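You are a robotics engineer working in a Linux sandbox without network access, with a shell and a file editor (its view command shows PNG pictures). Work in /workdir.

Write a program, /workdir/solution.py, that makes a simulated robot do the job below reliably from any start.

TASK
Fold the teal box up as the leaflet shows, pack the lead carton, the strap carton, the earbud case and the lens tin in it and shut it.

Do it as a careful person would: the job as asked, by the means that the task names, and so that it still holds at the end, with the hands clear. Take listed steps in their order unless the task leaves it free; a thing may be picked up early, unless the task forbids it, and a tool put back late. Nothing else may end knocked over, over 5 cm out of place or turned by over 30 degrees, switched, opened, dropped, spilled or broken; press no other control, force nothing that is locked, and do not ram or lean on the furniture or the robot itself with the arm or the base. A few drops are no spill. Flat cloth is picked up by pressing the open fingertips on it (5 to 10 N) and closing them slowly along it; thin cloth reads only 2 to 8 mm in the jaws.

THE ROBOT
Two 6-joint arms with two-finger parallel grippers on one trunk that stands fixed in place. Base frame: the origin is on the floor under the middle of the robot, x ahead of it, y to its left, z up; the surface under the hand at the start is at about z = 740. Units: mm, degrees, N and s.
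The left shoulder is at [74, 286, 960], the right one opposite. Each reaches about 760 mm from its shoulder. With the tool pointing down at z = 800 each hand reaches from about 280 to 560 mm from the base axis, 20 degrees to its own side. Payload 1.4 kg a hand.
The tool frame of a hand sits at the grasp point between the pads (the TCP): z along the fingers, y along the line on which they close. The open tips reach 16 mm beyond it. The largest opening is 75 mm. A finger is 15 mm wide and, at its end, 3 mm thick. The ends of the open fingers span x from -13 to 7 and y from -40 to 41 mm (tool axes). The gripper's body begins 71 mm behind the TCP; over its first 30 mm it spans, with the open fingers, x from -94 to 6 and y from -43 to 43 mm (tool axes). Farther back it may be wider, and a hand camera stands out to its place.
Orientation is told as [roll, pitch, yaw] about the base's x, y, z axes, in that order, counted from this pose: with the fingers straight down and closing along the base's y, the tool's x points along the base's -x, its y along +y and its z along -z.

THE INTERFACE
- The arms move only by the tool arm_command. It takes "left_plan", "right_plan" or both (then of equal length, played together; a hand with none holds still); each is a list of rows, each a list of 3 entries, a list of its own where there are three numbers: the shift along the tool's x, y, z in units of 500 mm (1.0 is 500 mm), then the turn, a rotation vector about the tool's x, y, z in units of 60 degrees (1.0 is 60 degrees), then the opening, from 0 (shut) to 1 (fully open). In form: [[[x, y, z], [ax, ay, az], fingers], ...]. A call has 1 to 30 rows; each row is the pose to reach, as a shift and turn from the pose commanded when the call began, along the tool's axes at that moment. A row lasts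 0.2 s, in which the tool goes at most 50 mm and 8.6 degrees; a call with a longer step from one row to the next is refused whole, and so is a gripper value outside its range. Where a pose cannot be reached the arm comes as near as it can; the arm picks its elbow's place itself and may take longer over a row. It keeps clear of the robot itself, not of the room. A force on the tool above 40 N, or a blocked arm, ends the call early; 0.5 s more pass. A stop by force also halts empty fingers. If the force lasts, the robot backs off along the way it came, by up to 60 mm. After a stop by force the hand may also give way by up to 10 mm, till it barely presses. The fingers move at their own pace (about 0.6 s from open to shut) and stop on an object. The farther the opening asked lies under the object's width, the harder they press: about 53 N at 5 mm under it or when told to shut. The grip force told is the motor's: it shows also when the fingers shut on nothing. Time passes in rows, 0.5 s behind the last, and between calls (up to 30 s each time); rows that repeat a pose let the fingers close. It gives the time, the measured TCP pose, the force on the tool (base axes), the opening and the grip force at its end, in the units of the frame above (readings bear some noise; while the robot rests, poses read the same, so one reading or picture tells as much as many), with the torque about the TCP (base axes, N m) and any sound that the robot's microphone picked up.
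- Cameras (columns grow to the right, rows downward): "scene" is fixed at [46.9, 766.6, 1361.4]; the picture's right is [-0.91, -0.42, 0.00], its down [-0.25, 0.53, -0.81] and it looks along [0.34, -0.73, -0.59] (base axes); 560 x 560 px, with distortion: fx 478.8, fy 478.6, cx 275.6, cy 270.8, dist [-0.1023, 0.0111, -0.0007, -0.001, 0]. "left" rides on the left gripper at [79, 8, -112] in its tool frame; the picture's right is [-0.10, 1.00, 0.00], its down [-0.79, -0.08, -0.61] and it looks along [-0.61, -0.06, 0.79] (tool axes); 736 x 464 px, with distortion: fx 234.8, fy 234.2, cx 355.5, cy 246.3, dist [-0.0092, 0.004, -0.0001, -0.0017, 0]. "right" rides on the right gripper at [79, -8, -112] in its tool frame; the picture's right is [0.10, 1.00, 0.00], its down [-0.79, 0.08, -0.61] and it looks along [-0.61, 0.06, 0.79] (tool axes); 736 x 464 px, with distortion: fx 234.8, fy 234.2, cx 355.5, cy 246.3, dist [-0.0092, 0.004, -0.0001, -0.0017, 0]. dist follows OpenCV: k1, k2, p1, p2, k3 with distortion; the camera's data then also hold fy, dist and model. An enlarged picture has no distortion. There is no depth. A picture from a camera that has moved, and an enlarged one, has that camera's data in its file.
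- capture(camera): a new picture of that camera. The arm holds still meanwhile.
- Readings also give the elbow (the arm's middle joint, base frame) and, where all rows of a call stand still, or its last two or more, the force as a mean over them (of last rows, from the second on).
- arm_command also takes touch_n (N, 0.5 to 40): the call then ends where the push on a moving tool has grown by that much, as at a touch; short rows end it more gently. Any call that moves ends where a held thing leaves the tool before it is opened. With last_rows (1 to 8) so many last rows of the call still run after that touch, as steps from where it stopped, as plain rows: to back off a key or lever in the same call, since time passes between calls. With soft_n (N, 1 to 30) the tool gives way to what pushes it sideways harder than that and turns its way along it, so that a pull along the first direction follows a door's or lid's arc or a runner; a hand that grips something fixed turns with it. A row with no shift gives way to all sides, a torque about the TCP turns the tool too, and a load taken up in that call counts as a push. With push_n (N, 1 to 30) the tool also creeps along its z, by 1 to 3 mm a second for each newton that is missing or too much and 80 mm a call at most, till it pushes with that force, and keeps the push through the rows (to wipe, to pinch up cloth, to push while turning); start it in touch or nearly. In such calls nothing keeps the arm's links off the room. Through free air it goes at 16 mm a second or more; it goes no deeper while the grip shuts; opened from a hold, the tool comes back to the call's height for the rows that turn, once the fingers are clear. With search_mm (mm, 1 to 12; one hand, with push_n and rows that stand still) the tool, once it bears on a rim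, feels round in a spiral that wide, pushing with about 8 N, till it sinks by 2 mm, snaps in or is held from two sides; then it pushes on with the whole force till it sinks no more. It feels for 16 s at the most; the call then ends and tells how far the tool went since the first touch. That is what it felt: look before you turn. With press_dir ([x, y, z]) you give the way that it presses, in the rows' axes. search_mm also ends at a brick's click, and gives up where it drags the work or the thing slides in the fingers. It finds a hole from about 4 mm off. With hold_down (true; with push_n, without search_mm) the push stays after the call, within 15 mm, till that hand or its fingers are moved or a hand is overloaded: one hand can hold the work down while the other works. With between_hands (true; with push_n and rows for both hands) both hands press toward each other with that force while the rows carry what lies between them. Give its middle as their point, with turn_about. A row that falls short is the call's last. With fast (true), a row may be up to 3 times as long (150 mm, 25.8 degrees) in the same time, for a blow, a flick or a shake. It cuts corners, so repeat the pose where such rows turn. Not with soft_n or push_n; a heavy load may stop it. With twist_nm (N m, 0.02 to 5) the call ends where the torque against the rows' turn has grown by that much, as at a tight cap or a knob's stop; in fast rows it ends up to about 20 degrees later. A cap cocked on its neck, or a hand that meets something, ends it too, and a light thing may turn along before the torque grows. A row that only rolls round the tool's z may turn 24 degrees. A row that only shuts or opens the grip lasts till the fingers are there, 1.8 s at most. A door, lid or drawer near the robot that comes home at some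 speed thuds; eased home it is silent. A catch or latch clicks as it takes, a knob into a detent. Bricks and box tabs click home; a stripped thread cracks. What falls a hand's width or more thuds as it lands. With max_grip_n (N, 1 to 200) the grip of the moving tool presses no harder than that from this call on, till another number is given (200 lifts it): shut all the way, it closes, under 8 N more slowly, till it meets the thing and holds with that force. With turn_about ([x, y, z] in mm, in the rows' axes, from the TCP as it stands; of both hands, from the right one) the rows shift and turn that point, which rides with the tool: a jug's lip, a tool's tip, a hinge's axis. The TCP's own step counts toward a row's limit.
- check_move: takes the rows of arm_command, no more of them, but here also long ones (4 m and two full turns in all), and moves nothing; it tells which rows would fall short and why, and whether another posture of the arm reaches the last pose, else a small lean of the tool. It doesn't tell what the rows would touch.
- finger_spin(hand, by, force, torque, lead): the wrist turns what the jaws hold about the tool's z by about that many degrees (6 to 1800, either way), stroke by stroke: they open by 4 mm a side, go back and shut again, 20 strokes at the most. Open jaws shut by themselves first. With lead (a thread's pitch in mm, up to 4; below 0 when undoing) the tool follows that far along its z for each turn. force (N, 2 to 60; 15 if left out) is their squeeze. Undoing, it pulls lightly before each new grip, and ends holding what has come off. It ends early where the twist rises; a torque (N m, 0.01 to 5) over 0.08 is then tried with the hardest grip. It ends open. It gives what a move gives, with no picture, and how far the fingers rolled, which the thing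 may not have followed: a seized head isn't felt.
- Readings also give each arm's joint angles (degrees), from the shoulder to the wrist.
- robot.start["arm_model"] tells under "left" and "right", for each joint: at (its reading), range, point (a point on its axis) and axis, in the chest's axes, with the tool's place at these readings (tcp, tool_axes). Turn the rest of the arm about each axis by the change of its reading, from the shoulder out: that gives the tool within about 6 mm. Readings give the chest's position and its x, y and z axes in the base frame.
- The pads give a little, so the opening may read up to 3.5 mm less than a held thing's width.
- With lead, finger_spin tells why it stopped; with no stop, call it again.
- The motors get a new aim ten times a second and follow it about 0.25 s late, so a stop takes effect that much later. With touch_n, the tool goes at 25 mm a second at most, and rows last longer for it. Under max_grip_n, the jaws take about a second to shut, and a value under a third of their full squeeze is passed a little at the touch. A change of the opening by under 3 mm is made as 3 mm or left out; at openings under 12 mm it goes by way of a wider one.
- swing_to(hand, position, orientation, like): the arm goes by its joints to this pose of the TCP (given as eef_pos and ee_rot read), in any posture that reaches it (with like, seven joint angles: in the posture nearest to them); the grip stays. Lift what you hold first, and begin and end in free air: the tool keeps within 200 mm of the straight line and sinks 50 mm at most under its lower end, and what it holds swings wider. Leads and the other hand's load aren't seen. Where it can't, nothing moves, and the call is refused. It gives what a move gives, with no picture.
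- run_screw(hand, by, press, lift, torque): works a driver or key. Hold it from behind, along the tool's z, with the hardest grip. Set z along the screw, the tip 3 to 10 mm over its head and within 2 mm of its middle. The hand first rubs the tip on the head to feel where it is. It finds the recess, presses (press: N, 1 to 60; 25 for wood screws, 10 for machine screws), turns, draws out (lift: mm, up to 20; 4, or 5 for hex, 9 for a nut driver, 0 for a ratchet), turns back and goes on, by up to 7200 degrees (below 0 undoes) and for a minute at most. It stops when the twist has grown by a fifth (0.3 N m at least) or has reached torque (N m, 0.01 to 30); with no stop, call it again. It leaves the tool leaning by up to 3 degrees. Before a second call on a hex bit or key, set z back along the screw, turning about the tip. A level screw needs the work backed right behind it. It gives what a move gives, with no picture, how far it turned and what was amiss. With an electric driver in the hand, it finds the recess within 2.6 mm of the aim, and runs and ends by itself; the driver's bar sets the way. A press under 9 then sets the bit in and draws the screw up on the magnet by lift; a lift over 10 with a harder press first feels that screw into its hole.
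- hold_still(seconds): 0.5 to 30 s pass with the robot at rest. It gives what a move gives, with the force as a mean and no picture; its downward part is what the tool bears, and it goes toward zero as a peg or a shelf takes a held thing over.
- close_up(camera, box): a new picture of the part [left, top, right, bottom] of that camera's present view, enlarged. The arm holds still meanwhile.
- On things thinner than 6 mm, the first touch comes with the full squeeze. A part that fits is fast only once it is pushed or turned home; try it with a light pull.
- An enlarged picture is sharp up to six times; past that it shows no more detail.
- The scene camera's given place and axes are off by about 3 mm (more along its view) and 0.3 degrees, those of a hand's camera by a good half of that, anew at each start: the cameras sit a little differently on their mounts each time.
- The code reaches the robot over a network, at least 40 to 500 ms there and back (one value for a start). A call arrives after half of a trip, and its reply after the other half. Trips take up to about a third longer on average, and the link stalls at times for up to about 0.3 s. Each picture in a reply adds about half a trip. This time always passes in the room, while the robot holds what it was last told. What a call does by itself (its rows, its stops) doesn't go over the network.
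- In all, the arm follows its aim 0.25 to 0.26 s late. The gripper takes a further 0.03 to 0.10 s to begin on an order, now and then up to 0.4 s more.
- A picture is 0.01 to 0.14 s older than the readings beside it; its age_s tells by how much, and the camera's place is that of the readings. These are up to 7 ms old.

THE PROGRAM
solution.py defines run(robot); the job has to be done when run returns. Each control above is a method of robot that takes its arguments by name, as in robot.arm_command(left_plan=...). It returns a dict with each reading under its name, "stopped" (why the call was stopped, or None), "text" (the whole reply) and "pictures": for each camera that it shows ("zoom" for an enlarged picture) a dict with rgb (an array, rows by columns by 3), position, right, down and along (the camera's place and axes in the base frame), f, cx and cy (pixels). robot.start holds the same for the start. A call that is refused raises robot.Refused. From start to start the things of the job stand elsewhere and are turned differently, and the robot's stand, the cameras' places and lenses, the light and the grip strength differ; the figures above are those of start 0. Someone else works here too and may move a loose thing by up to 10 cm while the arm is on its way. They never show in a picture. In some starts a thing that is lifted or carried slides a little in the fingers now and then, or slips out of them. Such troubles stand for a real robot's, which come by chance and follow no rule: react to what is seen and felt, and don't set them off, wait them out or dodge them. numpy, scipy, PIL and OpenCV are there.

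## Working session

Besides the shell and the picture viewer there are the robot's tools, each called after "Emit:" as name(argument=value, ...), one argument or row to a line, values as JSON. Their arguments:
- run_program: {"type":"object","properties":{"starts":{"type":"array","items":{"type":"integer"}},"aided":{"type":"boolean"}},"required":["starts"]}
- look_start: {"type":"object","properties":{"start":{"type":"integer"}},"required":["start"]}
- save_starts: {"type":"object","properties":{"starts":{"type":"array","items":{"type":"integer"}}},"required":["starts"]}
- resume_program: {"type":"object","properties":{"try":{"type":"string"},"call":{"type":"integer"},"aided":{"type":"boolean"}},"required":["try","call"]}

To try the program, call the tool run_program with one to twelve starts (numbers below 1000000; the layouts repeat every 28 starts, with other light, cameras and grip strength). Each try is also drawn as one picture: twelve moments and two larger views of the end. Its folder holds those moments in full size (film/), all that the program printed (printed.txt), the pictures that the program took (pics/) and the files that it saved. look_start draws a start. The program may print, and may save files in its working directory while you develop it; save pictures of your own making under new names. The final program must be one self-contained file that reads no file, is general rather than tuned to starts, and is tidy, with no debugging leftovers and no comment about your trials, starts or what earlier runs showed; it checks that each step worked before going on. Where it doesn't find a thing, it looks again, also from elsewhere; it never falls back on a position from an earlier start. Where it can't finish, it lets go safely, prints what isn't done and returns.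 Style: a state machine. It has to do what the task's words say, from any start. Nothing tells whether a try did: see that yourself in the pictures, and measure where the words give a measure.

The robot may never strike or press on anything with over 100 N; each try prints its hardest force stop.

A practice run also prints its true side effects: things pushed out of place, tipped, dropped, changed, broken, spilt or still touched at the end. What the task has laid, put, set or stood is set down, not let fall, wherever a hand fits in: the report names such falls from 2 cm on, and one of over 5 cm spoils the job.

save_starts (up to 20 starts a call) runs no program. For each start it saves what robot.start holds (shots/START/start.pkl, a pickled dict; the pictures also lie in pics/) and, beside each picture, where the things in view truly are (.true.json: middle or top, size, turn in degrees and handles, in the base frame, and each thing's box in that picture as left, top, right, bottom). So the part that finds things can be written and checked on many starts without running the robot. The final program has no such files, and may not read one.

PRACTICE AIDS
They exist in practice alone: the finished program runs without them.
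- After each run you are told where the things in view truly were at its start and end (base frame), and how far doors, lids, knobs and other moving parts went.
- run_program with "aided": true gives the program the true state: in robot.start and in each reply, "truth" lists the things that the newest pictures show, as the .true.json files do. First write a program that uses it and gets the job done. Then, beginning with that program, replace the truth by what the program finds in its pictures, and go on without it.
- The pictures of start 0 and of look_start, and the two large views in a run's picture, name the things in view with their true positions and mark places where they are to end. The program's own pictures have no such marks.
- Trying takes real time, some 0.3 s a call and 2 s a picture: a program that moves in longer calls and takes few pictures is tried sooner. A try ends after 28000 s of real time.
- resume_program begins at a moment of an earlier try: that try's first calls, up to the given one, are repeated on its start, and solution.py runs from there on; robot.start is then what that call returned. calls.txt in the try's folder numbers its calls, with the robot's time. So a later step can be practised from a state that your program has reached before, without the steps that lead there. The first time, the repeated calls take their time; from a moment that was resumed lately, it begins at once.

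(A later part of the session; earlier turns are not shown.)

Emit:
run_program(
  starts=[0,4,6,7,10,11,13,15,18,19,20,23],
  aided=true,
)

```text
start 0: the program ran to its end; ended at 2566 s after 875 calls; force stops 1, the hardest at 40 N; side effects: none; picture: runs/122_start0/film.png
truly, at the start (base frame, mm): teal box middle [411.0, 96.0, 741.0], turned 8.0 degrees; lead carton middle [417.0, -174.0, 750.0], turned 153.0 degrees; teal box inside top [411.0, 98.0, 743.0], turned 8.0 degrees; strap carton middle [302.0, -185.0, 748.0], turned 4.0 degrees; earbud case middle [382.0, -249.0, 750.0], turned 7.0 degrees; lens tin middle [555.0, -209.0, 749.0], turned -145.0 degrees; teal box left side middle [289.0, 79.0, 741.0], turned to 0.0 degrees (shut 90.0, open 0.0); teal box left front ear middle [303.0, -22.0, 741.0], turned to -0.0 degrees (shut 90.0, open 0.0); teal box left back ear middle [275.0, 181.0, 741.0], turned to 0.0 degrees (shut 90.0, open 0.0); teal box front wall middle [425.0, -6.0, 741.0], turned to -0.0 degrees (shut 90.0, open 0.0); teal box wall top middle [429.0, -36.0, 741.0], turned to -0.0 degrees (shut 90.0, open 0.0); teal box back wall middle [397.0, 199.0, 741.0], turned to -0.0 degrees (shut 90.0, open 0.0); teal box inner wall middle [434.0, -65.0, 741.0], turned to -0.0 degrees (shut 90.0, open 0.0); teal box left lid wing middle [271.0, 283.0, 741.0], turned to 0.0 degrees (shut 90.0, open 0.0); teal box lid middle [383.0, 296.0, 741.0], turned to 0.0 degrees (shut 90.0, open 0.0); teal box right side middle [533.0, 113.0, 741.0], turned to 0.0 degrees (shut 90.0, open 0.0)
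truly, at the end (base frame, mm): teal box middle [437.0, -48.0, 741.0], turned 0.0 degrees; lead carton middle [480.0, -75.0, 753.0], turned -180.0 degrees; teal box inside top [437.0, -47.0, 743.0], turned 0.0 degrees; strap carton middle [385.0, -78.0, 751.0], turned 0.0 degrees; earbud case middle [392.0, -22.0, 753.0], turned -1.0 degrees; lens tin middle [482.0, -14.0, 752.0], turned -95.0 degrees
truly, parts that move: teal box left side turns from 90 (shut) to 0 (open) degrees: 0 at the start, 0 to 148.7 on the way, 89.8 at the end; teal box left front ear turns from 90 (shut) to 0 (open) degrees: -0 at the start, -28.9 to 151.5 on the way, 89.6 at the end; teal box left back ear turns from 90 (shut) to 0 (open) degrees: 0 at the start, -29.3 to 150.9 on the way, 89.5 at the end; teal box front wall turns from 90 (shut) to 0 (open) degrees: -0 at the start, -1.6 to 90.6 on the way, 89.5 at the end; teal box wall top turns from 90 (shut) to 0 (open) degrees: -0 at the start, -0.1 to 88.1 on the way, 85.4 at the end; teal box back wall turns from 90 (shut) to 0 (open) degrees: -0 at the start, -1.3 to 90.5 on the way, 87.8 at the end; teal box inner wall turns from 90 (shut) to 0 (open) degrees: -0 at the start, -0 to 129.6 on the way, 93.8 at the end; teal box left lid wing turns from 90 (shut) to 0 (open) degrees: 0 at the start, 0 to 151.1 on the way, 88.8 at the end
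Trouble in 'fold the near side wall': a move ended early: stopped in row 16 (left hand): the force on the tool passed its limit at 40 N (the readings 
Trouble in 'fold the front wall': a move ended early: stopped in row 16 (right hand): the held thing left the tool; the commanded pose is now the meas
Trouble in 'fold the front wall': a move ended early: stopped in row 15 (right hand): the held thing left the tool; the commanded pose is now the meas
Trouble in 'fold the front wall': a move ended early: stopped in row 17 (right hand): the held thing left the tool; the commanded pose is now the meas
The box is folded, packed and shut.

start 4: the program ran to its end; ended at 2240 s after 823 calls; force stops 0; side effects: none; picture: runs/122_start4/film.png
truly, at the start (base frame, mm): teal box middle [455.0, 130.0, 741.0], turned 7.0 degrees; lead carton middle [529.0, -162.0, 750.0], turned -53.0 degrees; teal box inside top [455.0, 132.0, 743.0], turned 7.0 degrees; strap carton middle [489.0, -53.0, 751.0], turned -91.0 degrees; earbud case middle [391.0, -218.0, 750.0], turned -175.0 degrees; lens tin middle [615.0, -84.0, 749.0], turned 29.0 degrees; teal box left side middle [333.0, 114.0, 741.0], turned to 0.0 degrees (shut 90.0, open 0.0); teal box left front ear middle [346.0, 13.0, 741.0], turned to -0.0 degrees (shut 90.0, open 0.0); teal box left back ear middle [320.0, 216.0, 741.0], turned to 0.0 degrees (shut 90.0, open 0.0); teal box front wall middle [468.0, 28.0, 741.0], turned to -0.0 degrees (shut 90.0, open 0.0); teal box wall top middle [472.0, -2.0, 741.0], turned to -0.0 degrees (shut 90.0, open 0.0); teal box back wall middle [442.0, 232.0, 741.0], turned to 0.0 degrees (shut 90.0, open 0.0); teal box inner wall middle [476.0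, -31.0, 741.0], turned to 0.0 degrees (shut 90.0, open 0.0); teal box left lid wing middle [318.0, 319.0, 741.0], turned to 0.0 degrees (shut 90.0, open 0.0); teal box right side middle [577.0, 146.0, 741.0], turned to -0.0 degrees (shut 90.0, open 0.0); teal box lid middle [429.0, 330.0, 741.0], turned to 0.0 degrees (shut 90.0, open 0.0)
truly, at the end (base frame, mm): teal box middle [414.0, -41.0, 741.0], turned -1.0 degrees; lead carton middle [460.0, -68.0, 753.0], turned 179.0 degrees; teal box inside top [414.0, -39.0, 743.0], turned -1.0 degrees; strap carton middle [370.0, -70.0, 751.0], turned 179.0 degrees; earbud case middle [377.0, -12.0, 753.0], turned -177.0 degrees; lens tin middle [461.0, -9.0, 752.0], turned 157.0 degrees
truly, parts that move: teal box left side turns from 90 (shut) to 0 (open) degrees: 0 at the start, 0 to 157 on the way, 89.7 at the end; teal box left front ear turns from 90 (shut) to 0 (open) degrees: -0 at the start, -57 to 151.1 on the way, 89.6 at the end; teal box left back ear turns from 90 (shut) to 0 (open) degrees: 0 at the start, -57.2 to 151.6 on the way, 89.6 at the end; teal box front wall turns from 90 (shut) to 0 (open) degrees: -0 at the start, -2.5 to 90.6 on the way, 89.5 at the end; teal box wall top turns from 90 (shut) to 0 (open) degrees: -0 at the start, -0.2 to 88.4 on the way, 85.9 at the end; teal box back wall turns from 90 (shut) to 0 (open) degrees: 0 at the start, -3 to 90.5 on the way, 87.7 at the end; teal box inner wall turns from 90 (shut) to 0 (open) degrees: 0 at the start, -0.1 to 129.7 on the way, 93.3 at the end; teal box left lid wing turns from 90 (shut) to 0 (open) degrees: 0 at the start, 0 to 151.6 on the way, 88.7 at the end
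The box is folded, packed and shut.

start 6: the program ran to its end; ended at 2403 s after 866 calls; force stops 1, the hardest at 40 N; side effects: none; picture: runs/122_start6/film.png
truly, at the start (base frame, mm): teal box middle [526.0, 80.0, 741.0], turned 18.0 degrees; lead carton middle [549.0, -358.0, 750.0], turned 5.0 degrees; teal box inside top [525.0, 81.0, 743.0], turned 18.0 degrees; strap carton middle [432.0, -143.0, 748.0], turned -178.0 degrees; earbud case middle [495.0, -219.0, 750.0], turned 13.0 degrees; lens tin middle [621.0, -219.0, 749.0], turned 92.0 degrees; teal box left back ear middle [378.0, 140.0, 741.0], turned to 0.0 degrees (shut 90.0, open 0.0); teal box left side middle [409.0, 42.0, 741.0], turned to 0.0 degrees (shut 90.0, open 0.0); teal box left front ear middle [440.0, -55.0, 741.0], turned to -0.0 degrees (shut 90.0, open 0.0); teal box left lid wing middle [357.0, 240.0, 741.0], turned to 0.0 degrees (shut 90.0, open 0.0); teal box back wall middle [495.0, 178.0, 741.0], turned to -0.0 degrees (shut 90.0, open 0.0); teal box lid middle [465.0, 272.0, 741.0], turned to 0.0 degrees (shut 90.0, open 0.0); teal box inner wall middle [576.0, -75.0, 741.0], turned to -0.0 degrees (shut 90.0, open 0.0); teal box wall top middle [567.0, -47.0, 741.0], turned to -0.0 degrees (shut 90.0, open 0.0); teal box front wall middle [557.0, -19.0, 741.0], turned to -0.0 degrees (shut 90.0, open 0.0); teal box lid flap middle [436.0, 361.0, 741.0], turned to 0.0 degrees (shut 90.0, open 0.0)
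truly, at the end (base frame, mm): teal box middle [423.0, -41.0, 741.0], turned -1.0 degrees; lead carton middle [468.0, -69.0, 753.0], turned -1.0 degrees; teal box inside top [423.0, -39.0, 743.0], turned -1.0 degrees; strap carton middle [383.0, -70.0, 751.0], turned -179.0 degrees; earbud case middle [381.0, -13.0, 753.0], turned -1.0 degrees
truly, parts that move: teal box left back ear turns from 90 (shut) to 0 (open) degrees: 0 at the start, -31.3 to 151 on the way, 89.5 at the end; teal box left side turns from 90 (shut) to 0 (open) degrees: 0 at the start, 0 to 149.3 on the way, 89.7 at the end; teal box left front ear turns from 90 (shut) to 0 (open) degrees: -0 at the start, -30.9 to 151.4 on the way, 89.6 at the end; teal box left lid wing turns from 90 (shut) to 0 (open) degrees: 0 at the start, 0 to 150.8 on the way, 88.7 at the end; teal box back wall turns from 90 (shut) to 0 (open) degrees: -0 at the start, -8.8 to 90.5 on the way, 87.8 at the end; teal box lid turns from 90 (shut) to 0 (open) degrees: 0 at the start, -0.6 to 94.9 on the way, 94.9 at the end; teal box inner wall turns from 90 (shut) to 0 (open) degrees: -0 at the start, -0 to 123.8 on the way, 94.5 at the end; teal box wall top turns from 90 (shut) to 0 (open) degrees: -0 at the start, -0.3 to 88 on the way, 84.8 at the end
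Trouble in 'fold the near side wall': a move ended early: stopped in row 1 (left hand): the force on the tool passed its limit at 40 N (the readings a
Trouble in 'fold the far side wall': the left hand has not got the card between its pads.
The box is folded, packed and shut.

start 7: the program ran to its end; ended at 2530 s after 1022 calls; force stops 0; side effects: none; picture: runs/122_start7/film.png
truly, at the start (base frame, mm): teal box middle [505.0, 202.0, 742.0], turned -168.0 degrees; lead carton middle [400.0, -324.0, 750.0], turned 105.0 degrees; teal box inside top [505.0, 200.0, 743.0], turned -168.0 degrees; strap carton middle [344.0, -96.0, 748.0], turned 17.0 degrees; earbud case middle [523.0, -173.0, 750.0], turned 165.0 degrees; lens tin middle [412.0, -215.0, 749.0], turned 24.0 degrees; yellow lead middle [387.0, -485.0, 742.0]; teal box right back ear middle [405.0, 77.0, 742.0], turned to -0.0 degrees (shut 90.0, open 0.0); teal box right side middle [384.0, 177.0, 742.0], turned to -0.0 degrees (shut 90.0, open 0.0); teal box right lid wing middle [436.0, -21.0, 741.0], turned to -0.0 degrees (shut 90.0, open 0.0); teal box right front ear middle [364.0, 278.0, 742.0], turned to -0.0 degrees (shut 90.0, open 0.0); large yellow plug middle [508.0, -509.0, 744.0], turned -90.0 degrees; small red plug middle [507.0, -571.0, 744.0], turned -90.0 degrees; teal box back wall middle [526.0, 101.0, 742.0], turned to -0.1 degrees (shut 90.0, open 0.0); small yellow plug middle [507.0, -461.0, 744.0], turned -90.0 degrees; teal box lid middle [545.0, 5.0, 741.0], turned to 0.1 degrees (shut 90.0, open 0.0)
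truly, at the end (base frame, mm): teal box middle [432.0, -24.0, 741.0], turned 0.0 degrees; lead carton middle [480.0, -48.0, 753.0], turned 0.0 degrees; teal box inside top [432.0, -23.0, 743.0], turned 0.0 degrees; strap carton middle [390.0, -50.0, 751.0], turned 1.0 degrees; earbud case middle [392.0, 8.0, 753.0], turned -179.0 degrees; lens tin middle [480.0, 12.0, 752.0], turned -156.0 degrees
truly, parts that move: teal box right back ear turns from 90 (shut) to 0 (open) degrees: -0 at the start, -20.5 to 151.1 on the way, 89.5 at the end; teal box right side turns from 90 (shut) to 0 (open) degrees: -0 at the start, -0 to 145.4 on the way, 89.7 at the end; teal box right lid wing turns from 90 (shut) to 0 (open) degrees: -0 at the start, -2.3 to 150 on the way, 88.2 at the end; teal box right front ear turns from 90 (shut) to 0 (open) degrees: -0 at the start, -20.2 to 152.4 on the way, 89.6 at the end; teal box back wall turns from 90 (shut) to 0 (open) degrees: -0.1 at the start, -6.8 to 90.5 on the way, 87.8 at the end; teal box lid turns from 90 (shut) to 0 (open) degrees: 0.1 at the start, -0.6 to 94.9 on the way, 94.9 at the end; teal box front wall turns from 90 (shut) to 0 (open) degrees: 0 at the start, -4 to 90.6 on the way, 89.5 at the end; teal box wall top turns from 90 (shut) to 0 (open) degrees: -0 at the start, -0.2 to 87.9 on the way, 85.2 at the end
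The box is folded, packed and shut.

start 10: the program ran to its end; ended at 2430 s after 828 calls; force stops 0; side effects: none; picture: runs/122_start10/film.png
truly, at the start (base frame, mm): teal box middle [523.0, 106.0, 741.0], turned 16.0 degrees; lead carton middle [466.0, -158.0, 750.0], turned 32.0 degrees; teal box inside top [522.0, 107.0, 743.0], turned 16.0 degrees; strap carton middle [382.0, -235.0, 748.0], turned 3.0 degrees; earbud case middle [596.0, -134.0, 750.0], turned 117.0 degrees; lens tin middle [556.0, -216.0, 749.0], turned -125.0 degrees; teal box left side middle [404.0, 72.0, 741.0], turned to 0.0 degrees (shut 90.0, open 0.0); teal box left back ear middle [376.0, 171.0, 741.0], turned to 0.0 degrees (shut 90.0, open 0.0); teal box left front ear middle [433.0, -27.0, 741.0], turned to -0.0 degrees (shut 90.0, open 0.0); teal box left lid wing middle [359.0, 272.0, 741.0], turned to 0.0 degrees (shut 90.0, open 0.0); teal box back wall middle [494.0, 205.0, 741.0], turned to -0.0 degrees (shut 90.0, open 0.0); teal box front wall middle [551.0, 6.0, 741.0], turned to -0.0 degrees (shut 90.0, open 0.0); teal box lid middle [468.0, 299.0, 741.0], turned to 0.0 degrees (shut 90.0, open 0.0); teal box wall top middle [559.0, -22.0, 741.0], turned to -0.0 degrees (shut 90.0, open 0.0); teal box inner wall middle [567.0, -51.0, 741.0], turned to -0.0 degrees (shut 90.0, open 0.0); yellow lead middle [437.0, -435.0, 742.0]
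truly, at the end (base frame, mm): teal box middle [427.0, -35.0, 741.0], turned 0.0 degrees; lead carton middle [464.0, -62.0, 753.0], turned 0.0 degrees; teal box inside top [427.0, -34.0, 743.0], turned 0.0 degrees; strap carton middle [387.0, -64.0, 751.0], turned 0.0 degrees; earbud case middle [383.0, -6.0, 753.0], turned 0.0 degrees; lens tin middle [472.0, 0.0, 752.0], turned -17.0 degrees
truly, parts that move: teal box left side turns from 90 (shut) to 0 (open) degrees: 0 at the start, 0 to 152.3 on the way, 89.8 at the end; teal box left back ear turns from 90 (shut) to 0 (open) degrees: 0 at the start, -42.2 to 151.5 on the way, 89.5 at the end; teal box left front ear turns from 90 (shut) to 0 (open) degrees: -0 at the start, -41.9 to 151.6 on the way, 89.6 at the end; teal box left lid wing turns from 90 (shut) to 0 (open) degrees: 0 at the start, 0 to 150.3 on the way, 88.6 at the end; teal box back wall turns from 90 (shut) to 0 (open) degrees: -0 at the start, -3.3 to 90.5 on the way, 87.8 at the end; teal box front wall turns from 90 (shut) to 0 (open) degrees: -0 at the start, -1.7 to 90.6 on the way, 89.5 at the end; teal box lid turns from 90 (shut) to 0 (open) degrees: 0 at the start, -0.6 to 94.9 on the way, 94.9 at the end; teal box wall top turns from 90 (shut) to 0 (open) degrees: -0 at the start, -0.1 to 89.5 on the way, 85.3 at the end
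Trouble in 'fold the far side wall': the left hand has not got the card between its pads.
The box is folded, packed and shut.

start 11: the program ran to its end; ended at 2291 s after 836 calls; force stops 0; side effects: none; picture: runs/122_start11/film.png
truly, at the start (base frame, mm): teal box middle [506.0, 214.0, 742.0], turned -18.0 degrees; lead carton middle [659.0, -133.0, 750.0], turned 50.0 degrees; teal box inside top [507.0, 216.0, 743.0], turned -18.0 degrees; strap carton middle [431.0, -84.0, 748.0], turned 88.0 degrees; earbud case middle [538.0, -169.0, 750.0], turned -142.0 degrees; lens tin middle [537.0, -90.0, 749.0], turned 98.0 degrees; teal box left front ear middle [357.0, 155.0, 742.0], turned to -0.0 degrees (shut 90.0, open 0.0); yellow lead middle [437.0, -435.0, 742.0]; teal box left side middle [389.0, 253.0, 742.0], turned to -0.0 degrees (shut 90.0, open 0.0); teal box wall top middle [465.0, 88.0, 742.0], turned to -0.0 degrees (shut 90.0, open 0.0); teal box inner wall middle [455.0, 60.0, 742.0], turned to 0.0 degrees (shut 90.0, open 0.0); teal box front wall middle [474.0, 116.0, 742.0], turned to 0.0 degrees (shut 90.0, open 0.0); large yellow plug middle [558.0, -459.0, 744.0], turned -90.0 degrees; teal box left back ear middle [421.0, 350.0, 742.0], turned to -0.0 degrees (shut 90.0, open 0.0); small yellow plug middle [557.0, -411.0, 744.0], turned -90.0 degrees; small red plug middle [557.0, -521.0, 744.0], turned -90.0 degrees
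truly, at the end (base frame, mm): teal box middle [425.0, -44.0, 741.0], turned 0.0 degrees; lead carton middle [466.0, -70.0, 753.0], turned 0.0 degrees; teal box inside top [425.0, -42.0, 743.0], turned 0.0 degrees; strap carton middle [380.0, -73.0, 751.0], turned 1.0 degrees; earbud case middle [379.0, -17.0, 753.0], turned -180.0 degrees; lens tin middle [464.0, -10.0, 752.0], turned 156.0 degrees
truly, parts that move: teal box left front ear turns from 90 (shut) to 0 (open) degrees: -0 at the start, -31.6 to 151.5 on the way, 89.6 at the end; teal box left side turns from 90 (shut) to 0 (open) degrees: -0 at the start, -0 to 149.5 on the way, 89.7 at the end; teal box wall top turns from 90 (shut) to 0 (open) degrees: -0 at the start, -0.2 to 88 on the way, 86 at the end; teal box inner wall turns from 90 (shut) to 0 (open) degrees: 0 at the start, 0 to 127 on the way, 93.3 at the end; teal box front wall turns from 90 (shut) to 0 (open) degrees: 0 at the start, -2.5 to 90.6 on the way, 89.5 at the end; teal box left back ear turns from 90 (shut) to 0 (open) degrees: -0 at the start, -32 to 150.8 on the way, 89.5 at the end; teal box right front ear turns from 90 (shut) to 0 (open) degrees: -0 at the start, -32.4 to 151.3 on the way, 89.6 at the end; teal box right side turns from 90 (shut) to 0 (open) degrees: -0 at the start, -0 to 149.7 on the way, 89.7 at the end
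Trouble in 'fold the near side wall': the strap carton is no longer where it was.
The box is folded, packed and shut.

start 13: the program ran to its end; ended at 2114 s after 838 calls; force stops 0; side effects: none; picture: runs/122_start13/film.png
truly, at the start (base frame, mm): teal box middle [408.0, 222.0, 741.0], turned -2.0 degrees; lead carton middle [307.0, 8.0, 752.0], turned 44.0 degrees; teal box inside top [409.0, 224.0, 743.0], turned -2.0 degrees; strap carton middle [447.0, -49.0, 748.0], turned 55.0 degrees; earbud case middle [327.0, -90.0, 750.0], turned 180.0 degrees; lens tin middle [569.0, -43.0, 749.0], turned 65.0 degrees; teal box left side middle [285.0, 227.0, 741.0], turned to 0.0 degrees (shut 90.0, open 0.0); teal box front wall middle [404.0, 119.0, 741.0], turned to -0.0 degrees (shut 90.0, open 0.0); teal box left front ear middle [281.0, 125.0, 741.0], turned to -0.0 degrees (shut 90.0, open 0.0); yellow lead middle [387.0, -385.0, 742.0]; teal box wall top middle [403.0, 89.0, 741.0], turned to 0.0 degrees (shut 90.0, open 0.0); teal box inner wall middle [401.0, 60.0, 741.0], turned to 0.0 degrees (shut 90.0, open 0.0); teal box back wall middle [413.0, 325.0, 741.0], turned to 0.0 degrees (shut 90.0, open 0.0); teal box left back ear middle [290.0, 330.0, 741.0], turned to 0.0 degrees (shut 90.0, open 0.0); teal box right side middle [532.0, 217.0, 741.0], turned to -0.0 degrees (shut 90.0, open 0.0); teal box right front ear middle [527.0, 114.0, 742.0], turned to -0.0 degrees (shut 90.0, open 0.0)
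truly, at the end (base frame, mm): teal box middle [421.0, -62.0, 741.0], turned -4.0 degrees; lead carton middle [464.0, -89.0, 753.0], turned -5.0 degrees; teal box inside top [421.0, -60.0, 743.0], turned -4.0 degrees; strap carton middle [382.0, -85.0, 751.0], turned -3.0 degrees; earbud case middle [383.0, -28.0, 753.0], turned 177.0 degrees; lens tin middle [470.0, -28.0, 752.0], turned 178.0 degrees
truly, parts that move: teal box left side turns from 90 (shut) to 0 (open) degrees: 0 at the start, -0.1 to 148.4 on the way, 89.8 at the end; teal box front wall turns from 90 (shut) to 0 (open) degrees: -0 at the start, -2.7 to 90.6 on the way, 89.5 at the end; teal box left front ear turns from 90 (shut) to 0 (open) degrees: -0 at the start, -27.9 to 150.9 on the way, 89.6 at the end; teal box wall top turns from 90 (shut) to 0 (open) degrees: 0 at the start, -0.2 to 88.5 on the way, 85.8 at the end; teal box inner wall turns from 90 (shut) to 0 (open) degrees: 0 at the start, -0.1 to 125.9 on the way, 93.8 at the end; teal box back wall turns from 90 (shut) to 0 (open) degrees: 0 at the start, -1.4 to 90.5 on the way, 87.7 at the end; teal box left back ear turns from 90 (shut) to 0 (open) degrees: 0 at the start, -28.1 to 150.4 on the way, 89.5 at the end; teal box right side turns from 90 (shut) to 0 (open) degrees: -0 at the start, -0 to 148.8 on the way, 89.8 at the end
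The box is folded, packed and shut.

start 15: the program ran to its end; ended at 2116 s after 839 calls; force stops 0; side effects: none; picture: runs/122_start15/film.png
truly, at the start (base frame, mm): teal box middle [503.0, 228.0, 741.0], turned -13.0 degrees; lead carton middle [417.0, -166.0, 750.0], turned 10.0 degrees; teal box inside top [504.0, 229.0, 743.0], turned -13.0 degrees; strap carton middle [390.0, -9.0, 748.0], turned 159.0 degrees; earbud case middle [631.0, -14.0, 750.0], turned -103.0 degrees; lens tin middle [504.0, -85.0, 749.0], turned 103.0 degrees; yellow lead middle [437.0, -335.0, 742.0]; teal box left front ear middle [360.0, 155.0, 741.0], turned to -0.0 degrees (shut 90.0, open 0.0); small red plug middle [557.0, -421.0, 744.0], turned -90.0 degrees; teal box left side middle [383.0, 255.0, 741.0], turned to 0.0 degrees (shut 90.0, open 0.0); large yellow plug middle [558.0, -359.0, 744.0], turned -90.0 degrees; teal box front wall middle [480.0, 127.0, 741.0], turned to -0.0 degrees (shut 90.0, open 0.0); teal box wall top middle [474.0, 98.0, 741.0], turned to -0.0 degrees (shut 90.0, open 0.0); small yellow plug middle [557.0, -311.0, 744.0], turned -90.0 degrees; teal box inner wall middle [467.0, 69.0, 741.0], turned to -0.0 degrees (shut 90.0, open 0.0); teal box left back ear middle [406.0, 355.0, 741.0], turned to 0.0 degrees (shut 90.0, open 0.0)
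truly, at the end (base frame, mm): teal box middle [438.0, -48.0, 741.0], turned 1.0 degrees; lead carton middle [484.0, -75.0, 753.0], turned 2.0 degrees; teal box inside top [438.0, -46.0, 743.0], turned 1.0 degrees; strap carton middle [403.0, -79.0, 751.0], turned -178.0 degrees; earbud case middle [391.0, -21.0, 753.0], turned -179.0 degrees; lens tin middle [484.0, -13.0, 752.0], turned -127.0 degrees
truly, parts that move: teal box left front ear turns from 90 (shut) to 0 (open) degrees: -0 at the start, -34.1 to 151.1 on the way, 89.6 at the end; teal box left side turns from 90 (shut) to 0 (open) degrees: 0 at the start, 0 to 150.2 on the way, 89.7 at the end; teal box front wall turns from 90 (shut) to 0 (open) degrees: -0 at the start, -2.3 to 90.6 on the way, 89.5 at the end; teal box wall top turns from 90 (shut) to 0 (open) degrees: -0 at the start, -0.6 to 87.3 on the way, 85 at the end; teal box inner wall turns from 90 (shut) to 0 (open) degrees: -0 at the start, -0.1 to 137.3 on the way, 94.3 at the end; teal box left back ear turns from 90 (shut) to 0 (open) degrees: 0 at the start, -34.5 to 150.2 on the way, 89.5 at the end; teal box right front ear turns from 90 (shut) to 0 (open) degrees: -0 at the start, -28.5 to 151.6 on the way, 89.6 at the end; teal box right side turns from 90 (shut) to 0 (open) degrees: 0 at the start, 0 to 148.6 on the way, 89.1 at the end
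The box is folded, packed and shut.

start 18: the program ran to its end; ended at 2382 s after 845 calls; force stops 1, the hardest at 40 N; side effects: none; picture: runs/122_start18/film.png
truly, at the start (base frame, mm): teal box middle [454.0, 106.0, 742.0], turned 170.0 degrees; lead carton middle [364.0, -331.0, 750.0], turned 145.0 degrees; teal box inside top [454.0, 105.0, 743.0], turned 170.0 degrees; strap carton middle [256.0, -303.0, 748.0], turned 67.0 degrees; earbud case middle [546.0, -336.0, 750.0], turned 54.0 degrees; lens tin middle [556.0, -248.0, 749.0], turned 50.0 degrees; teal box right back ear middle [315.0, 28.0, 742.0], turned to -0.0 degrees (shut 90.0, open 0.0); teal box right lid wing middle [308.0, -75.0, 741.0], turned to -0.0 degrees (shut 90.0, open 0.0); teal box lid flap middle [402.0, -184.0, 741.0], turned to -0.0 degrees (shut 90.0, open 0.0); teal box right side middle [333.0, 128.0, 742.0], turned to -0.0 degrees (shut 90.0, open 0.0); teal box back wall middle [436.0, 5.0, 742.0], turned to -0.1 degrees (shut 90.0, open 0.0); teal box lid middle [419.0, -92.0, 741.0], turned to 0.1 degrees (shut 90.0, open 0.0); yellow lead middle [337.0, -485.0, 742.0]; small yellow plug middle [457.0, -461.0, 744.0], turned -90.0 degrees; teal box right front ear middle [352.0, 229.0, 742.0], turned to -0.0 degrees (shut 90.0, open 0.0); teal box left lid wing middle [528.0, -115.0, 741.0], turned to -0.0 degrees (shut 90.0, open 0.0)
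truly, at the end (base frame, mm): teal box middle [427.0, -37.0, 741.0], turned 1.0 degrees; lead carton middle [467.0, -60.0, 753.0], turned 179.0 degrees; teal box inside top [427.0, -35.0, 743.0], turned 1.0 degrees; strap carton middle [385.0, -64.0, 751.0], turned 2.0 degrees; earbud case middle [387.0, -7.0, 753.0], turned 2.0 degrees; lens tin middle [471.0, -1.0, 752.0], turned 110.0 degrees
truly, parts that move: teal box right back ear turns from 90 (shut) to 0 (open) degrees: -0 at the start, -29.2 to 150.2 on the way, 89.6 at the end; teal box right lid wing turns from 90 (shut) to 0 (open) degrees: -0 at the start, -1.7 to 150.5 on the way, 88.9 at the end; teal box lid flap turns from 90 (shut) to 0 (open) degrees: -0 at the start, -7.8 to 102.7 on the way, 84.9 at the end; teal box right side turns from 90 (shut) to 0 (open) degrees: -0 at the start, -0 to 148.7 on the way, 89.7 at the end; teal box back wall turns from 90 (shut) to 0 (open) degrees: -0.1 at the start, -2.6 to 90.5 on the way, 87.8 at the end; teal box lid turns from 90 (shut) to 0 (open) degrees: 0.1 at the start, -0.6 to 94.9 on the way, 94.9 at the end; teal box right front ear turns from 90 (shut) to 0 (open) degrees: -0 at the start, -28.8 to 152.1 on the way, 89.6 at the end; teal box left lid wing turns from 90 (shut) to 0 (open) degrees: -0 at the start, -0 to 151.1 on the way, 88.6 at the end
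Trouble in 'fold the near side wall': a move ended early: stopped in row 17 (left hand): the force on the tool passed its limit at 40 N (the readings 
Trouble in 'lock the front wall': the inner wall has not come in over the ears.
The box is folded, packed and shut.

start 19: the program ran to its end; ended at 2654 s after 951 calls; force stops 0; side effects: none; picture: runs/122_start19/film.png
truly, at the start (base frame, mm): teal box middle [423.0, 229.0, 741.0], turned 1.0 degrees; lead carton middle [386.0, -80.0, 750.0], turned 45.0 degrees; teal box inside top [423.0, 231.0, 743.0], turned 1.0 degrees; strap carton middle [631.0, -160.0, 748.0], turned -58.0 degrees; earbud case middle [598.0, -39.0, 750.0], turned -107.0 degrees; lens tin middle [547.0, -162.0, 749.0], turned -83.0 degrees; teal box left front ear middle [302.0, 124.0, 741.0], turned to -0.0 degrees (shut 90.0, open 0.0); teal box left side middle [299.0, 227.0, 741.0], turned to -0.0 degrees (shut 90.0, open 0.0); teal box front wall middle [425.0, 126.0, 741.0], turned to -0.0 degrees (shut 90.0, open 0.0); teal box wall top middle [425.0, 96.0, 741.0], turned to -0.0 degrees (shut 90.0, open 0.0); yellow lead middle [437.0, -385.0, 742.0]; teal box inner wall middle [426.0, 66.0, 741.0], turned to -0.0 degrees (shut 90.0, open 0.0); teal box left back ear middle [298.0, 329.0, 741.0], turned to 0.0 degrees (shut 90.0, open 0.0); teal box back wall middle [421.0, 332.0, 741.0], turned to -0.0 degrees (shut 90.0, open 0.0); teal box right front ear middle [548.0, 129.0, 741.0], turned to -0.0 degrees (shut 90.0, open 0.0); teal box right side middle [546.0, 231.0, 741.0], turned to 0.0 degrees (shut 90.0, open 0.0)
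truly, at the end (base frame, mm): teal box middle [417.0, -59.0, 741.0], turned -1.0 degrees; lead carton middle [461.0, -89.0, 753.0], turned -2.0 degrees; teal box inside top [417.0, -58.0, 743.0], turned -1.0 degrees; strap carton middle [380.0, -90.0, 751.0], turned 180.0 degrees; earbud case middle [384.0, -32.0, 753.0], turned 1.0 degrees; lens tin middle [461.0, -27.0, 752.0], turned 43.0 degrees
truly, parts that move: teal box left front ear turns from 90 (shut) to 0 (open) degrees: -0 at the start, -76.7 to 151 on the way, 89.6 at the end; teal box left side turns from 90 (shut) to 0 (open) degrees: -0 at the start, -0 to 162.1 on the way, 89.7 at the end; teal box front wall turns from 90 (shut) to 0 (open) degrees: -0 at the start, -6.5 to 90.6 on the way, 89.5 at the end; teal box wall top turns from 90 (shut) to 0 (open) degrees: -0 at the start, -0.2 to 88 on the way, 86.1 at the end; teal box inner wall turns from 90 (shut) to 0 (open) degrees: -0 at the start, -0.1 to 135 on the way, 93.3 at the end; teal box left back ear turns from 90 (shut) to 0 (open) degrees: 0 at the start, -77 to 151.9 on the way, 89.5 at the end; teal box back wall turns from 90 (shut) to 0 (open) degrees: -0 at the start, -6.4 to 90.5 on the way, 87.7 at the end; teal box right front ear turns from 90 (shut) to 0 (open) degrees: -0 at the start, -29.2 to 152.2 on the way, 89.6 at the end
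Trouble in 'fold the front wall': the right hand has not got the card between its pads.
Trouble in 'fold the front wall': the right hand has not got the card between its pads.
Trouble in 'fold the front wall': the right hand has not got the card between its pads.
Trouble in 'pack the things': a move ended early: stopped in row 3 (right hand): the held thing left the tool; the commanded pose is now the measured 
The box is folded, packed and shut.

start 20: the program ran to its end; ended at 2687 s after 1072 calls; force stops 0; side effects: none; picture: runs/122_start20/film.png
truly, at the start (base frame, mm): teal box middle [411.0, 226.0, 741.0], turned 19.0 degrees; lead carton middle [393.0, -41.0, 750.0], turned 77.0 degrees; teal box inside top [410.0, 228.0, 743.0], turned 19.0 degrees; strap carton middle [267.0, -40.0, 748.0], turned -106.0 degrees; earbud case middle [511.0, -18.0, 750.0], turned 95.0 degrees; lens tin middle [330.0, -183.0, 749.0], turned 6.0 degrees; teal box left side middle [294.0, 187.0, 741.0], turned to 0.0 degrees (shut 90.0, open 0.0); teal box left front ear middle [327.0, 90.0, 741.0], turned to -0.0 degrees (shut 90.0, open 0.0); teal box left back ear middle [261.0, 284.0, 741.0], turned to 0.0 degrees (shut 90.0, open 0.0); teal box front wall middle [444.0, 129.0, 741.0], turned to -0.0 degrees (shut 90.0, open 0.0); teal box back wall middle [377.0, 324.0, 741.0], turned to -0.0 degrees (shut 90.0, open 0.0); teal box wall top middle [454.0, 100.0, 741.0], turned to -0.0 degrees (shut 90.0, open 0.0); yellow lead middle [337.0, -385.0, 742.0]; teal box inner wall middle [463.0, 73.0, 741.0], turned to -0.0 degrees (shut 90.0, open 0.0); teal box right side middle [527.0, 266.0, 741.0], turned to 0.0 degrees (shut 90.0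, open 0.0); teal box left lid wing middle [239.0, 384.0, 741.0], turned to 0.0 degrees (shut 90.0, open 0.0)
truly, at the end (base frame, mm): teal box middle [435.0, -37.0, 741.0], turned -1.0 degrees; lead carton middle [475.0, -65.0, 753.0], turned -2.0 degrees; teal box inside top [435.0, -35.0, 743.0], turned -1.0 degrees; strap carton middle [299.0, -299.0, 748.0], turned 179.0 degrees; earbud case middle [462.0, -237.0, 750.0], turned -1.0 degrees; lens tin middle [300.0, -237.0, 749.0], turned 62.0 degrees
truly, parts that move: teal box left side turns from 90 (shut) to 0 (open) degrees: 0 at the start, 0 to 151 on the way, 89.1 at the end; teal box left front ear turns from 90 (shut) to 0 (open) degrees: -0 at the start, -37.1 to 151 on the way, 89.6 at the end; teal box left back ear turns from 90 (shut) to 0 (open) degrees: 0 at the start, -37.5 to 151.1 on the way, 88.6 at the end; teal box front wall turns from 90 (shut) to 0 (open) degrees: -0 at the start, -1.6 to 90.6 on the way, 89.5 at the end; teal box back wall turns from 90 (shut) to 0 (open) degrees: -0 at the start, -1.8 to 90.5 on the way, 31.4 at the end; teal box wall top turns from 90 (shut) to 0 (open) degrees: -0 at the start, -0.2 to 87.5 on the way, 85.8 at the end; teal box inner wall turns from 90 (shut) to 0 (open) degrees: -0 at the start, -0 to 132.5 on the way, 93.4 at the end; teal box right side turns from 90 (shut) to 0 (open) degrees: 0 at the start, 0 to 148.4 on the way, 89.1 at the end
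Trouble in 'pack the things': the strap carton is nowhere to be seen.
Trouble in 'pack the things': the strap carton is nowhere to be seen.
Trouble in 'pack the things': the strap carton is nowhere to be seen.
Trouble in 'pack the things': the strap carton is nowhere to be seen.
Trouble in 'pack the things': the strap carton is nowhere to be seen.
Trouble in 'pack the things': the strap carton is nowhere to be seen.
Trouble in 'pack the things': the strap carton is nowhere to be seen.
Trouble in 'pack the things': the strap carton is nowhere to be seen.
Not done: pack the things, shut the lid.

start 23: the program ran to its end; ended at 2471 s after 794 calls; force stops 0; side effects: none; picture: runs/122_start23/film.png
truly, at the start (base frame, mm): teal box middle [429.0, 115.0, 741.0], turned 12.0 degrees; lead carton middle [562.0, -315.0, 750.0], turned -177.0 degrees; teal box inside top [429.0, 117.0, 743.0], turned 12.0 degrees; strap carton middle [545.0, -232.0, 748.0], turned -99.0 degrees; earbud case middle [680.0, -118.0, 750.0], turned 106.0 degrees; lens tin middle [376.0, -247.0, 749.0], turned 146.0 degrees; teal box left side middle [308.0, 89.0, 741.0], turned to -0.0 degrees (shut 90.0, open 0.0); teal box left front ear middle [330.0, -11.0, 741.0], turned to -0.0 degrees (shut 90.0, open 0.0); yellow lead middle [437.0, -535.0, 742.0]; teal box left back ear middle [287.0, 189.0, 741.0], turned to 0.0 degrees (shut 90.0, open 0.0); teal box front wall middle [451.0, 14.0, 741.0], turned to -0.0 degrees (shut 90.0, open 0.0); teal box wall top middle [457.0, -15.0, 741.0], turned to -0.0 degrees (shut 90.0, open 0.0); teal box inner wall middle [463.0, -44.0, 741.0], turned to -0.0 degrees (shut 90.0, open 0.0); teal box back wall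 middle [407.0, 216.0, 741.0], turned to -0.0 degrees (shut 90.0, open 0.0); teal box left lid wing middle [276.0, 291.0, 741.0], turned to 0.0 degrees (shut 90.0, open 0.0); large yellow plug middle [558.0, -559.0, 744.0], turned -90.0 degrees
truly, at the end (base frame, mm): teal box middle [419.0, -30.0, 741.0], turned 1.0 degrees; lead carton middle [460.0, -56.0, 753.0], turned 179.0 degrees; teal box inside top [419.0, -28.0, 743.0], turned 1.0 degrees; strap carton middle [375.0, -60.0, 751.0], turned 3.0 degrees; earbud case middle [380.0, -1.0, 753.0], turned 0.0 degrees; lens tin middle [460.0, 3.0, 752.0], turned -119.0 degrees
truly, parts that move: teal box left side turns from 90 (shut) to 0 (open) degrees: -0 at the start, -0 to 156.9 on the way, 89.8 at the end; teal box left front ear turns from 90 (shut) to 0 (open) degrees: -0 at the start, -56.9 to 151.5 on the way, 89.6 at the end; teal box left back ear turns from 90 (shut) to 0 (open) degrees: 0 at the start, -57.1 to 151.7 on the way, 89.5 at the end; teal box front wall turns from 90 (shut) to 0 (open) degrees: -0 at the start, -2.1 to 90.6 on the way, 89.5 at the end; teal box wall top turns from 90 (shut) to 0 (open) degrees: -0 at the start, -0.1 to 88.1 on the way, 85.7 at the end; teal box inner wall turns from 90 (shut) to 0 (open) degrees: -0 at the start, -0.1 to 129.1 on the way, 93.5 at the end; teal box back wall turns from 90 (shut) to 0 (open) degrees: -0 at the start, -7.4 to 90.5 on the way, 87.7 at the end; teal box left lid wing turns from 90 (shut) to 0 (open) degrees: 0 at the start, 0 to 151.4 on the way, 88.1 at the end
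The box is folded, packed and shut.
```

```bash
cd /workdir && ls runs | tail -15 && wc -l src/* && ls runs/122_start20 && tail -60 runs/122_start20/dev.txt
```

```text
119_start16
120_start25
121_start17
122_start0
122_start10
122_start11
122_start13
122_start15
122_start18
122_start19
122_start20
122_start23
122_start4
122_start6
122_start7
   109 src/a_geom.py
   294 src/b_arms.py
   464 src/c_sight.py
   278 src/d_bench.py
   612 src/e_folds.py
   239 src/f_things.py
   111 src/g_shut.py
   115 src/h_job.py
  2222 total
calls.txt
dev.txt
film
film.png
fit_004.jpg
fit_030.jpg
fit_032.jpg
fit_034.jpg
fit_1008.jpg
fit_1011.jpg
fit_1016.jpg
fit_1038.jpg
fit_1041.jpg
fit_1046.jpg
fit_1068.jpg
fit_1071.jpg
fit_145.jpg
fit_153.jpg
fit_157.jpg
fit_171.jpg
fit_175.jpg
fit_188.jpg
fit_192.jpg
fit_195.jpg
fit_210.jpg
fit_221.jpg
fit_225.jpg
fit_239.jpg
fit_243.jpg
fit_254.jpg
fit_258.jpg
fit_261.jpg
fit_276.jpg
fit_287.jpg
fit_290.jpg
fit_297.jpg
fit_312.jpg
fit_315.jpg
fit_330.jpg
fit_337.jpg
fit_352.jpg
fit_355.jpg
fit_370.jpg
fit_381.jpg
fit_384.jpg
fit_390.jpg
fit_402.jpg
fit_416.jpg
fit_419.jpg
fit_434.jpg
fit_445.jpg
fit_448.jpg
fit_454.jpg
fit_469.jpg
fit_472.jpg
fit_487.jpg
fit_501.jpg
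fit_505.jpg
fit_519.jpg
fit_522.jpg
fit_529.jpg
fit_543.jpg
fit_546.jpg
fit_561.jpg
fit_567.jpg
fit_588.jpg
fit_591.jpg
fit_606.jpg
fit_617.jpg
fit_620.jpg
fit_635.jpg
fit_655.jpg
fit_658.jpg
fit_673.jpg
fit_696.jpg
fit_699.jpg
fit_714.jpg
fit_737.jpg
fit_740.jpg
fit_755.jpg
fit_777.jpg
fit_780.jpg
fit_785.jpg
fit_796.jpg
fit_825.jpg
fit_834.jpg
fit_856.jpg
fit_859.jpg
fit_864.jpg
fit_887.jpg
fit_890.jpg
fit_895.jpg
fit_918.jpg
fit_921.jpg
fit_926.jpg
fit_948.jpg
fit_951.jpg
fit_956.jpg
fit_978.jpg
fit_981.jpg
fit_986.jpg
log.txt
look_004.pkl
look_030.pkl
look_032.pkl
look_034.pkl
look_1008.pkl
look_1016.pkl
look_1038.pkl
look_1046.pkl
look_1068.pkl
look_145.pkl
look_153.pkl
look_157.pkl
look_171.pkl
look_175.pkl
look_188.pkl
look_192.pkl
look_210.pkl
look_221.pkl
look_225.pkl
look_239.pkl
look_243.pkl
look_254.pkl
look_258.pkl
look_276.pkl
look_287.pkl
look_290.pkl
look_297.pkl
look_312.pkl
look_330.pkl
look_337.pkl
look_352.pkl
look_370.pkl
look_381.pkl
look_384.pkl
look_390.pkl
look_402.pkl
look_416.pkl
look_434.pkl
look_445.pkl
look_448.pkl
look_454.pkl
look_469.pkl
look_487.pkl
look_501.pkl
look_505.pkl
look_519.pkl
look_522.pkl
look_529.pkl
look_543.pkl
look_561.pkl
look_567.pkl
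look_588.pkl
look_606.pkl
look_617.pkl
look_635.pkl
look_655.pkl
look_673.pkl
look_696.pkl
look_714.pkl
look_737.pkl
look_755.pkl
look_777.pkl
look_785.pkl
look_796.pkl
look_825.pkl
look_834.pkl
look_856.pkl
look_864.pkl
look_887.pkl
look_895.pkl
look_918.pkl
look_926.pkl
look_948.pkl
look_956.pkl
look_978.pkl
look_986.pkl
pics
printed.txt
solution.py
state_0.pkl
state_1012.pkl
state_1042.pkl
state_1072.pkl
state_196.pkl
state_262.pkl
state_316.pkl
state_34.pkl
state_356.pkl
state_420.pkl
state_473.pkl
state_547.pkl
state_592.pkl
state_621.pkl
state_659.pkl
state_700.pkl
state_741.pkl
state_781.pkl
state_860.pkl
state_891.pkl
state_922.pkl
state_952.pkl
state_982.pkl
view_1011.pkl
view_1041.pkl
view_1071.pkl
view_195.pkl
view_261.pkl
view_315.pkl
view_355.pkl
view_419.pkl
view_472.pkl
view_546.pkl
view_591.pkl
view_620.pkl
view_658.pkl
view_699.pkl
view_740.pkl
view_780.pkl
view_859.pkl
view_890.pkl
view_921.pkl
view_951.pkl
view_981.pkl
     seen earb 0.98 lens 0.81 lead 0.68
Trouble in 'pack the things': the strap carton is nowhere to be seen.
[887] S 0.82 [422 -38] -1 err [7. 3.] 0 front=89 back=30 lid=13 | off 
[890] V 292 0.86 front=88/90 back=34/31 lid=7/9 top=83/86 | off 
== pack the things [891] t=2264
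     seen lead 0.89
     seen earb 0.98 lens 0.98 lens 0.79 earb 0.76 lead 0.75 lead 0.63
     seen earb 0.97 lens 0.79 earb 0.75 lead 0.74 lead 0.63 lens 0.63
     seen lead 0.94 lens 0.90 earb 0.88 lens 0.75 earb 0.74 earb 0.68 lens 0.64
     seen earb 0.97 lens 0.82 lead 0.68
Trouble in 'pack the things': the strap carton is nowhere to be seen.
[918] S 0.81 [422 -38] -1 err [7. 3.] 0 front=89 back=30 lid=12 | off 
[921] V 302 0.87 front=88/90 back=34/31 lid=7/9 top=83/86 | off 
== pack the things [922] t=2339
     seen lead 0.89
     seen lens 0.98 earb 0.98 lens 0.79 lead 0.76 earb 0.75 lead 0.64
     seen earb 0.98 lens 0.80 earb 0.75 lead 0.74 lead 0.63 lens 0.62
     seen lead 0.94 earb 0.90 lens 0.88 lens 0.79 earb 0.78 earb 0.69 lens 0.62
     seen earb 0.98 lens 0.82 lead 0.69
Trouble in 'pack the things': the strap carton is nowhere to be seen.
[948] S 0.78 [422 -37] -1 err [7. 4.] 0 front=88 back=30 lid=12 | off 
[951] V 295 0.86 front=88/90 back=34/31 lid=7/9 top=83/86 | off 
== pack the things [952] t=2410
     seen lead 0.89
     seen lens 0.98 earb 0.98 lens 0.78 lead 0.76 earb 0.75 lead 0.63
     seen earb 0.98 lens 0.79 earb 0.75 lead 0.73 lead 0.63 lens 0.62
     seen lead 0.94 lens 0.89 earb 0.88 lens 0.81 earb 0.79 earb 0.67 lens 0.63
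     seen earb 0.98 lens 0.81 lead 0.67
Trouble in 'pack the things': the strap carton is nowhere to be seen.
[978] S 0.77 [422 -37] -1 err [7. 4.] 0 front=88 back=30 lid=12 | off 
[981] V 298 0.88 front=88/90 back=34/31 lid=7/9 top=83/86 | off 
== pack the things [982] t=2479
     seen lead 0.89
     seen lens 0.99 earb 0.98 lens 0.78 lead 0.76 earb 0.76 lead 0.63
     seen earb 0.98 lens 0.80 earb 0.76 lead 0.73 lead 0.64 lens 0.63
     seen lead 0.94 lens 0.89 earb 0.87 lens 0.78 earb 0.76 earb 0.68 lens 0.65
     seen earb 0.98 lens 0.81 lead 0.68
Trouble in 'pack the things': the strap carton is nowhere to be seen.
[1008] S 0.82 [422 -38] -1 err [7. 3.] 0 front=89 back=30 lid=12 | off 
[1011] V 296 0.86 front=88/90 back=34/31 lid=7/9 top=83/86 | off 
== pack the things [1012] t=2548
     seen lead 0.88
     seen lens 0.98 earb 0.98 lens 0.78 lead 0.76 earb 0.76 lead 0.63
     seen earb 0.98 lens 0.80 earb 0.74 lead 0.73 lead 0.64 lens 0.62
     seen lead 0.94 lens 0.90 earb 0.89 earb 0.82 lens 0.81 earb 0.68 lens 0.61
     seen earb 0.97 lens 0.82 lead 0.68
Trouble in 'pack the things': the strap carton is nowhere to be seen.
[1038] S 0.81 [422 -38] -1 err [7. 4.] 0 front=89 back=31 lid=12 | off 
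[1041] V 291 0.85 front=88/90 back=34/31 lid=7/9 top=83/86 | off 
== pack the things [1042] t=2617
     seen lead 0.89
     seen earb 0.99 lens 0.99 lens 0.78 lead 0.76 earb 0.75 lead 0.63
     seen earb 0.97 lens 0.80 earb 0.73 lead 0.73 lead 0.64 lens 0.61
     seen lead 0.93 lens 0.89 earb 0.88 lens 0.79 earb 0.77 earb 0.69 lens 0.61
     seen earb 0.98 lens 0.82 lead 0.68
Trouble in 'pack the things': the strap carton is nowhere to be seen.
[1068] S 0.80 [422 -38] -1 err [7. 3.] 0 front=89 back=30 lid=12 | off 
[1071] V 302 0.87 front=88/90 back=34/31 lid=7/9 top=83/86 | off 
Not done: pack the things, shut the lid.
== end [1072] t=2686
```

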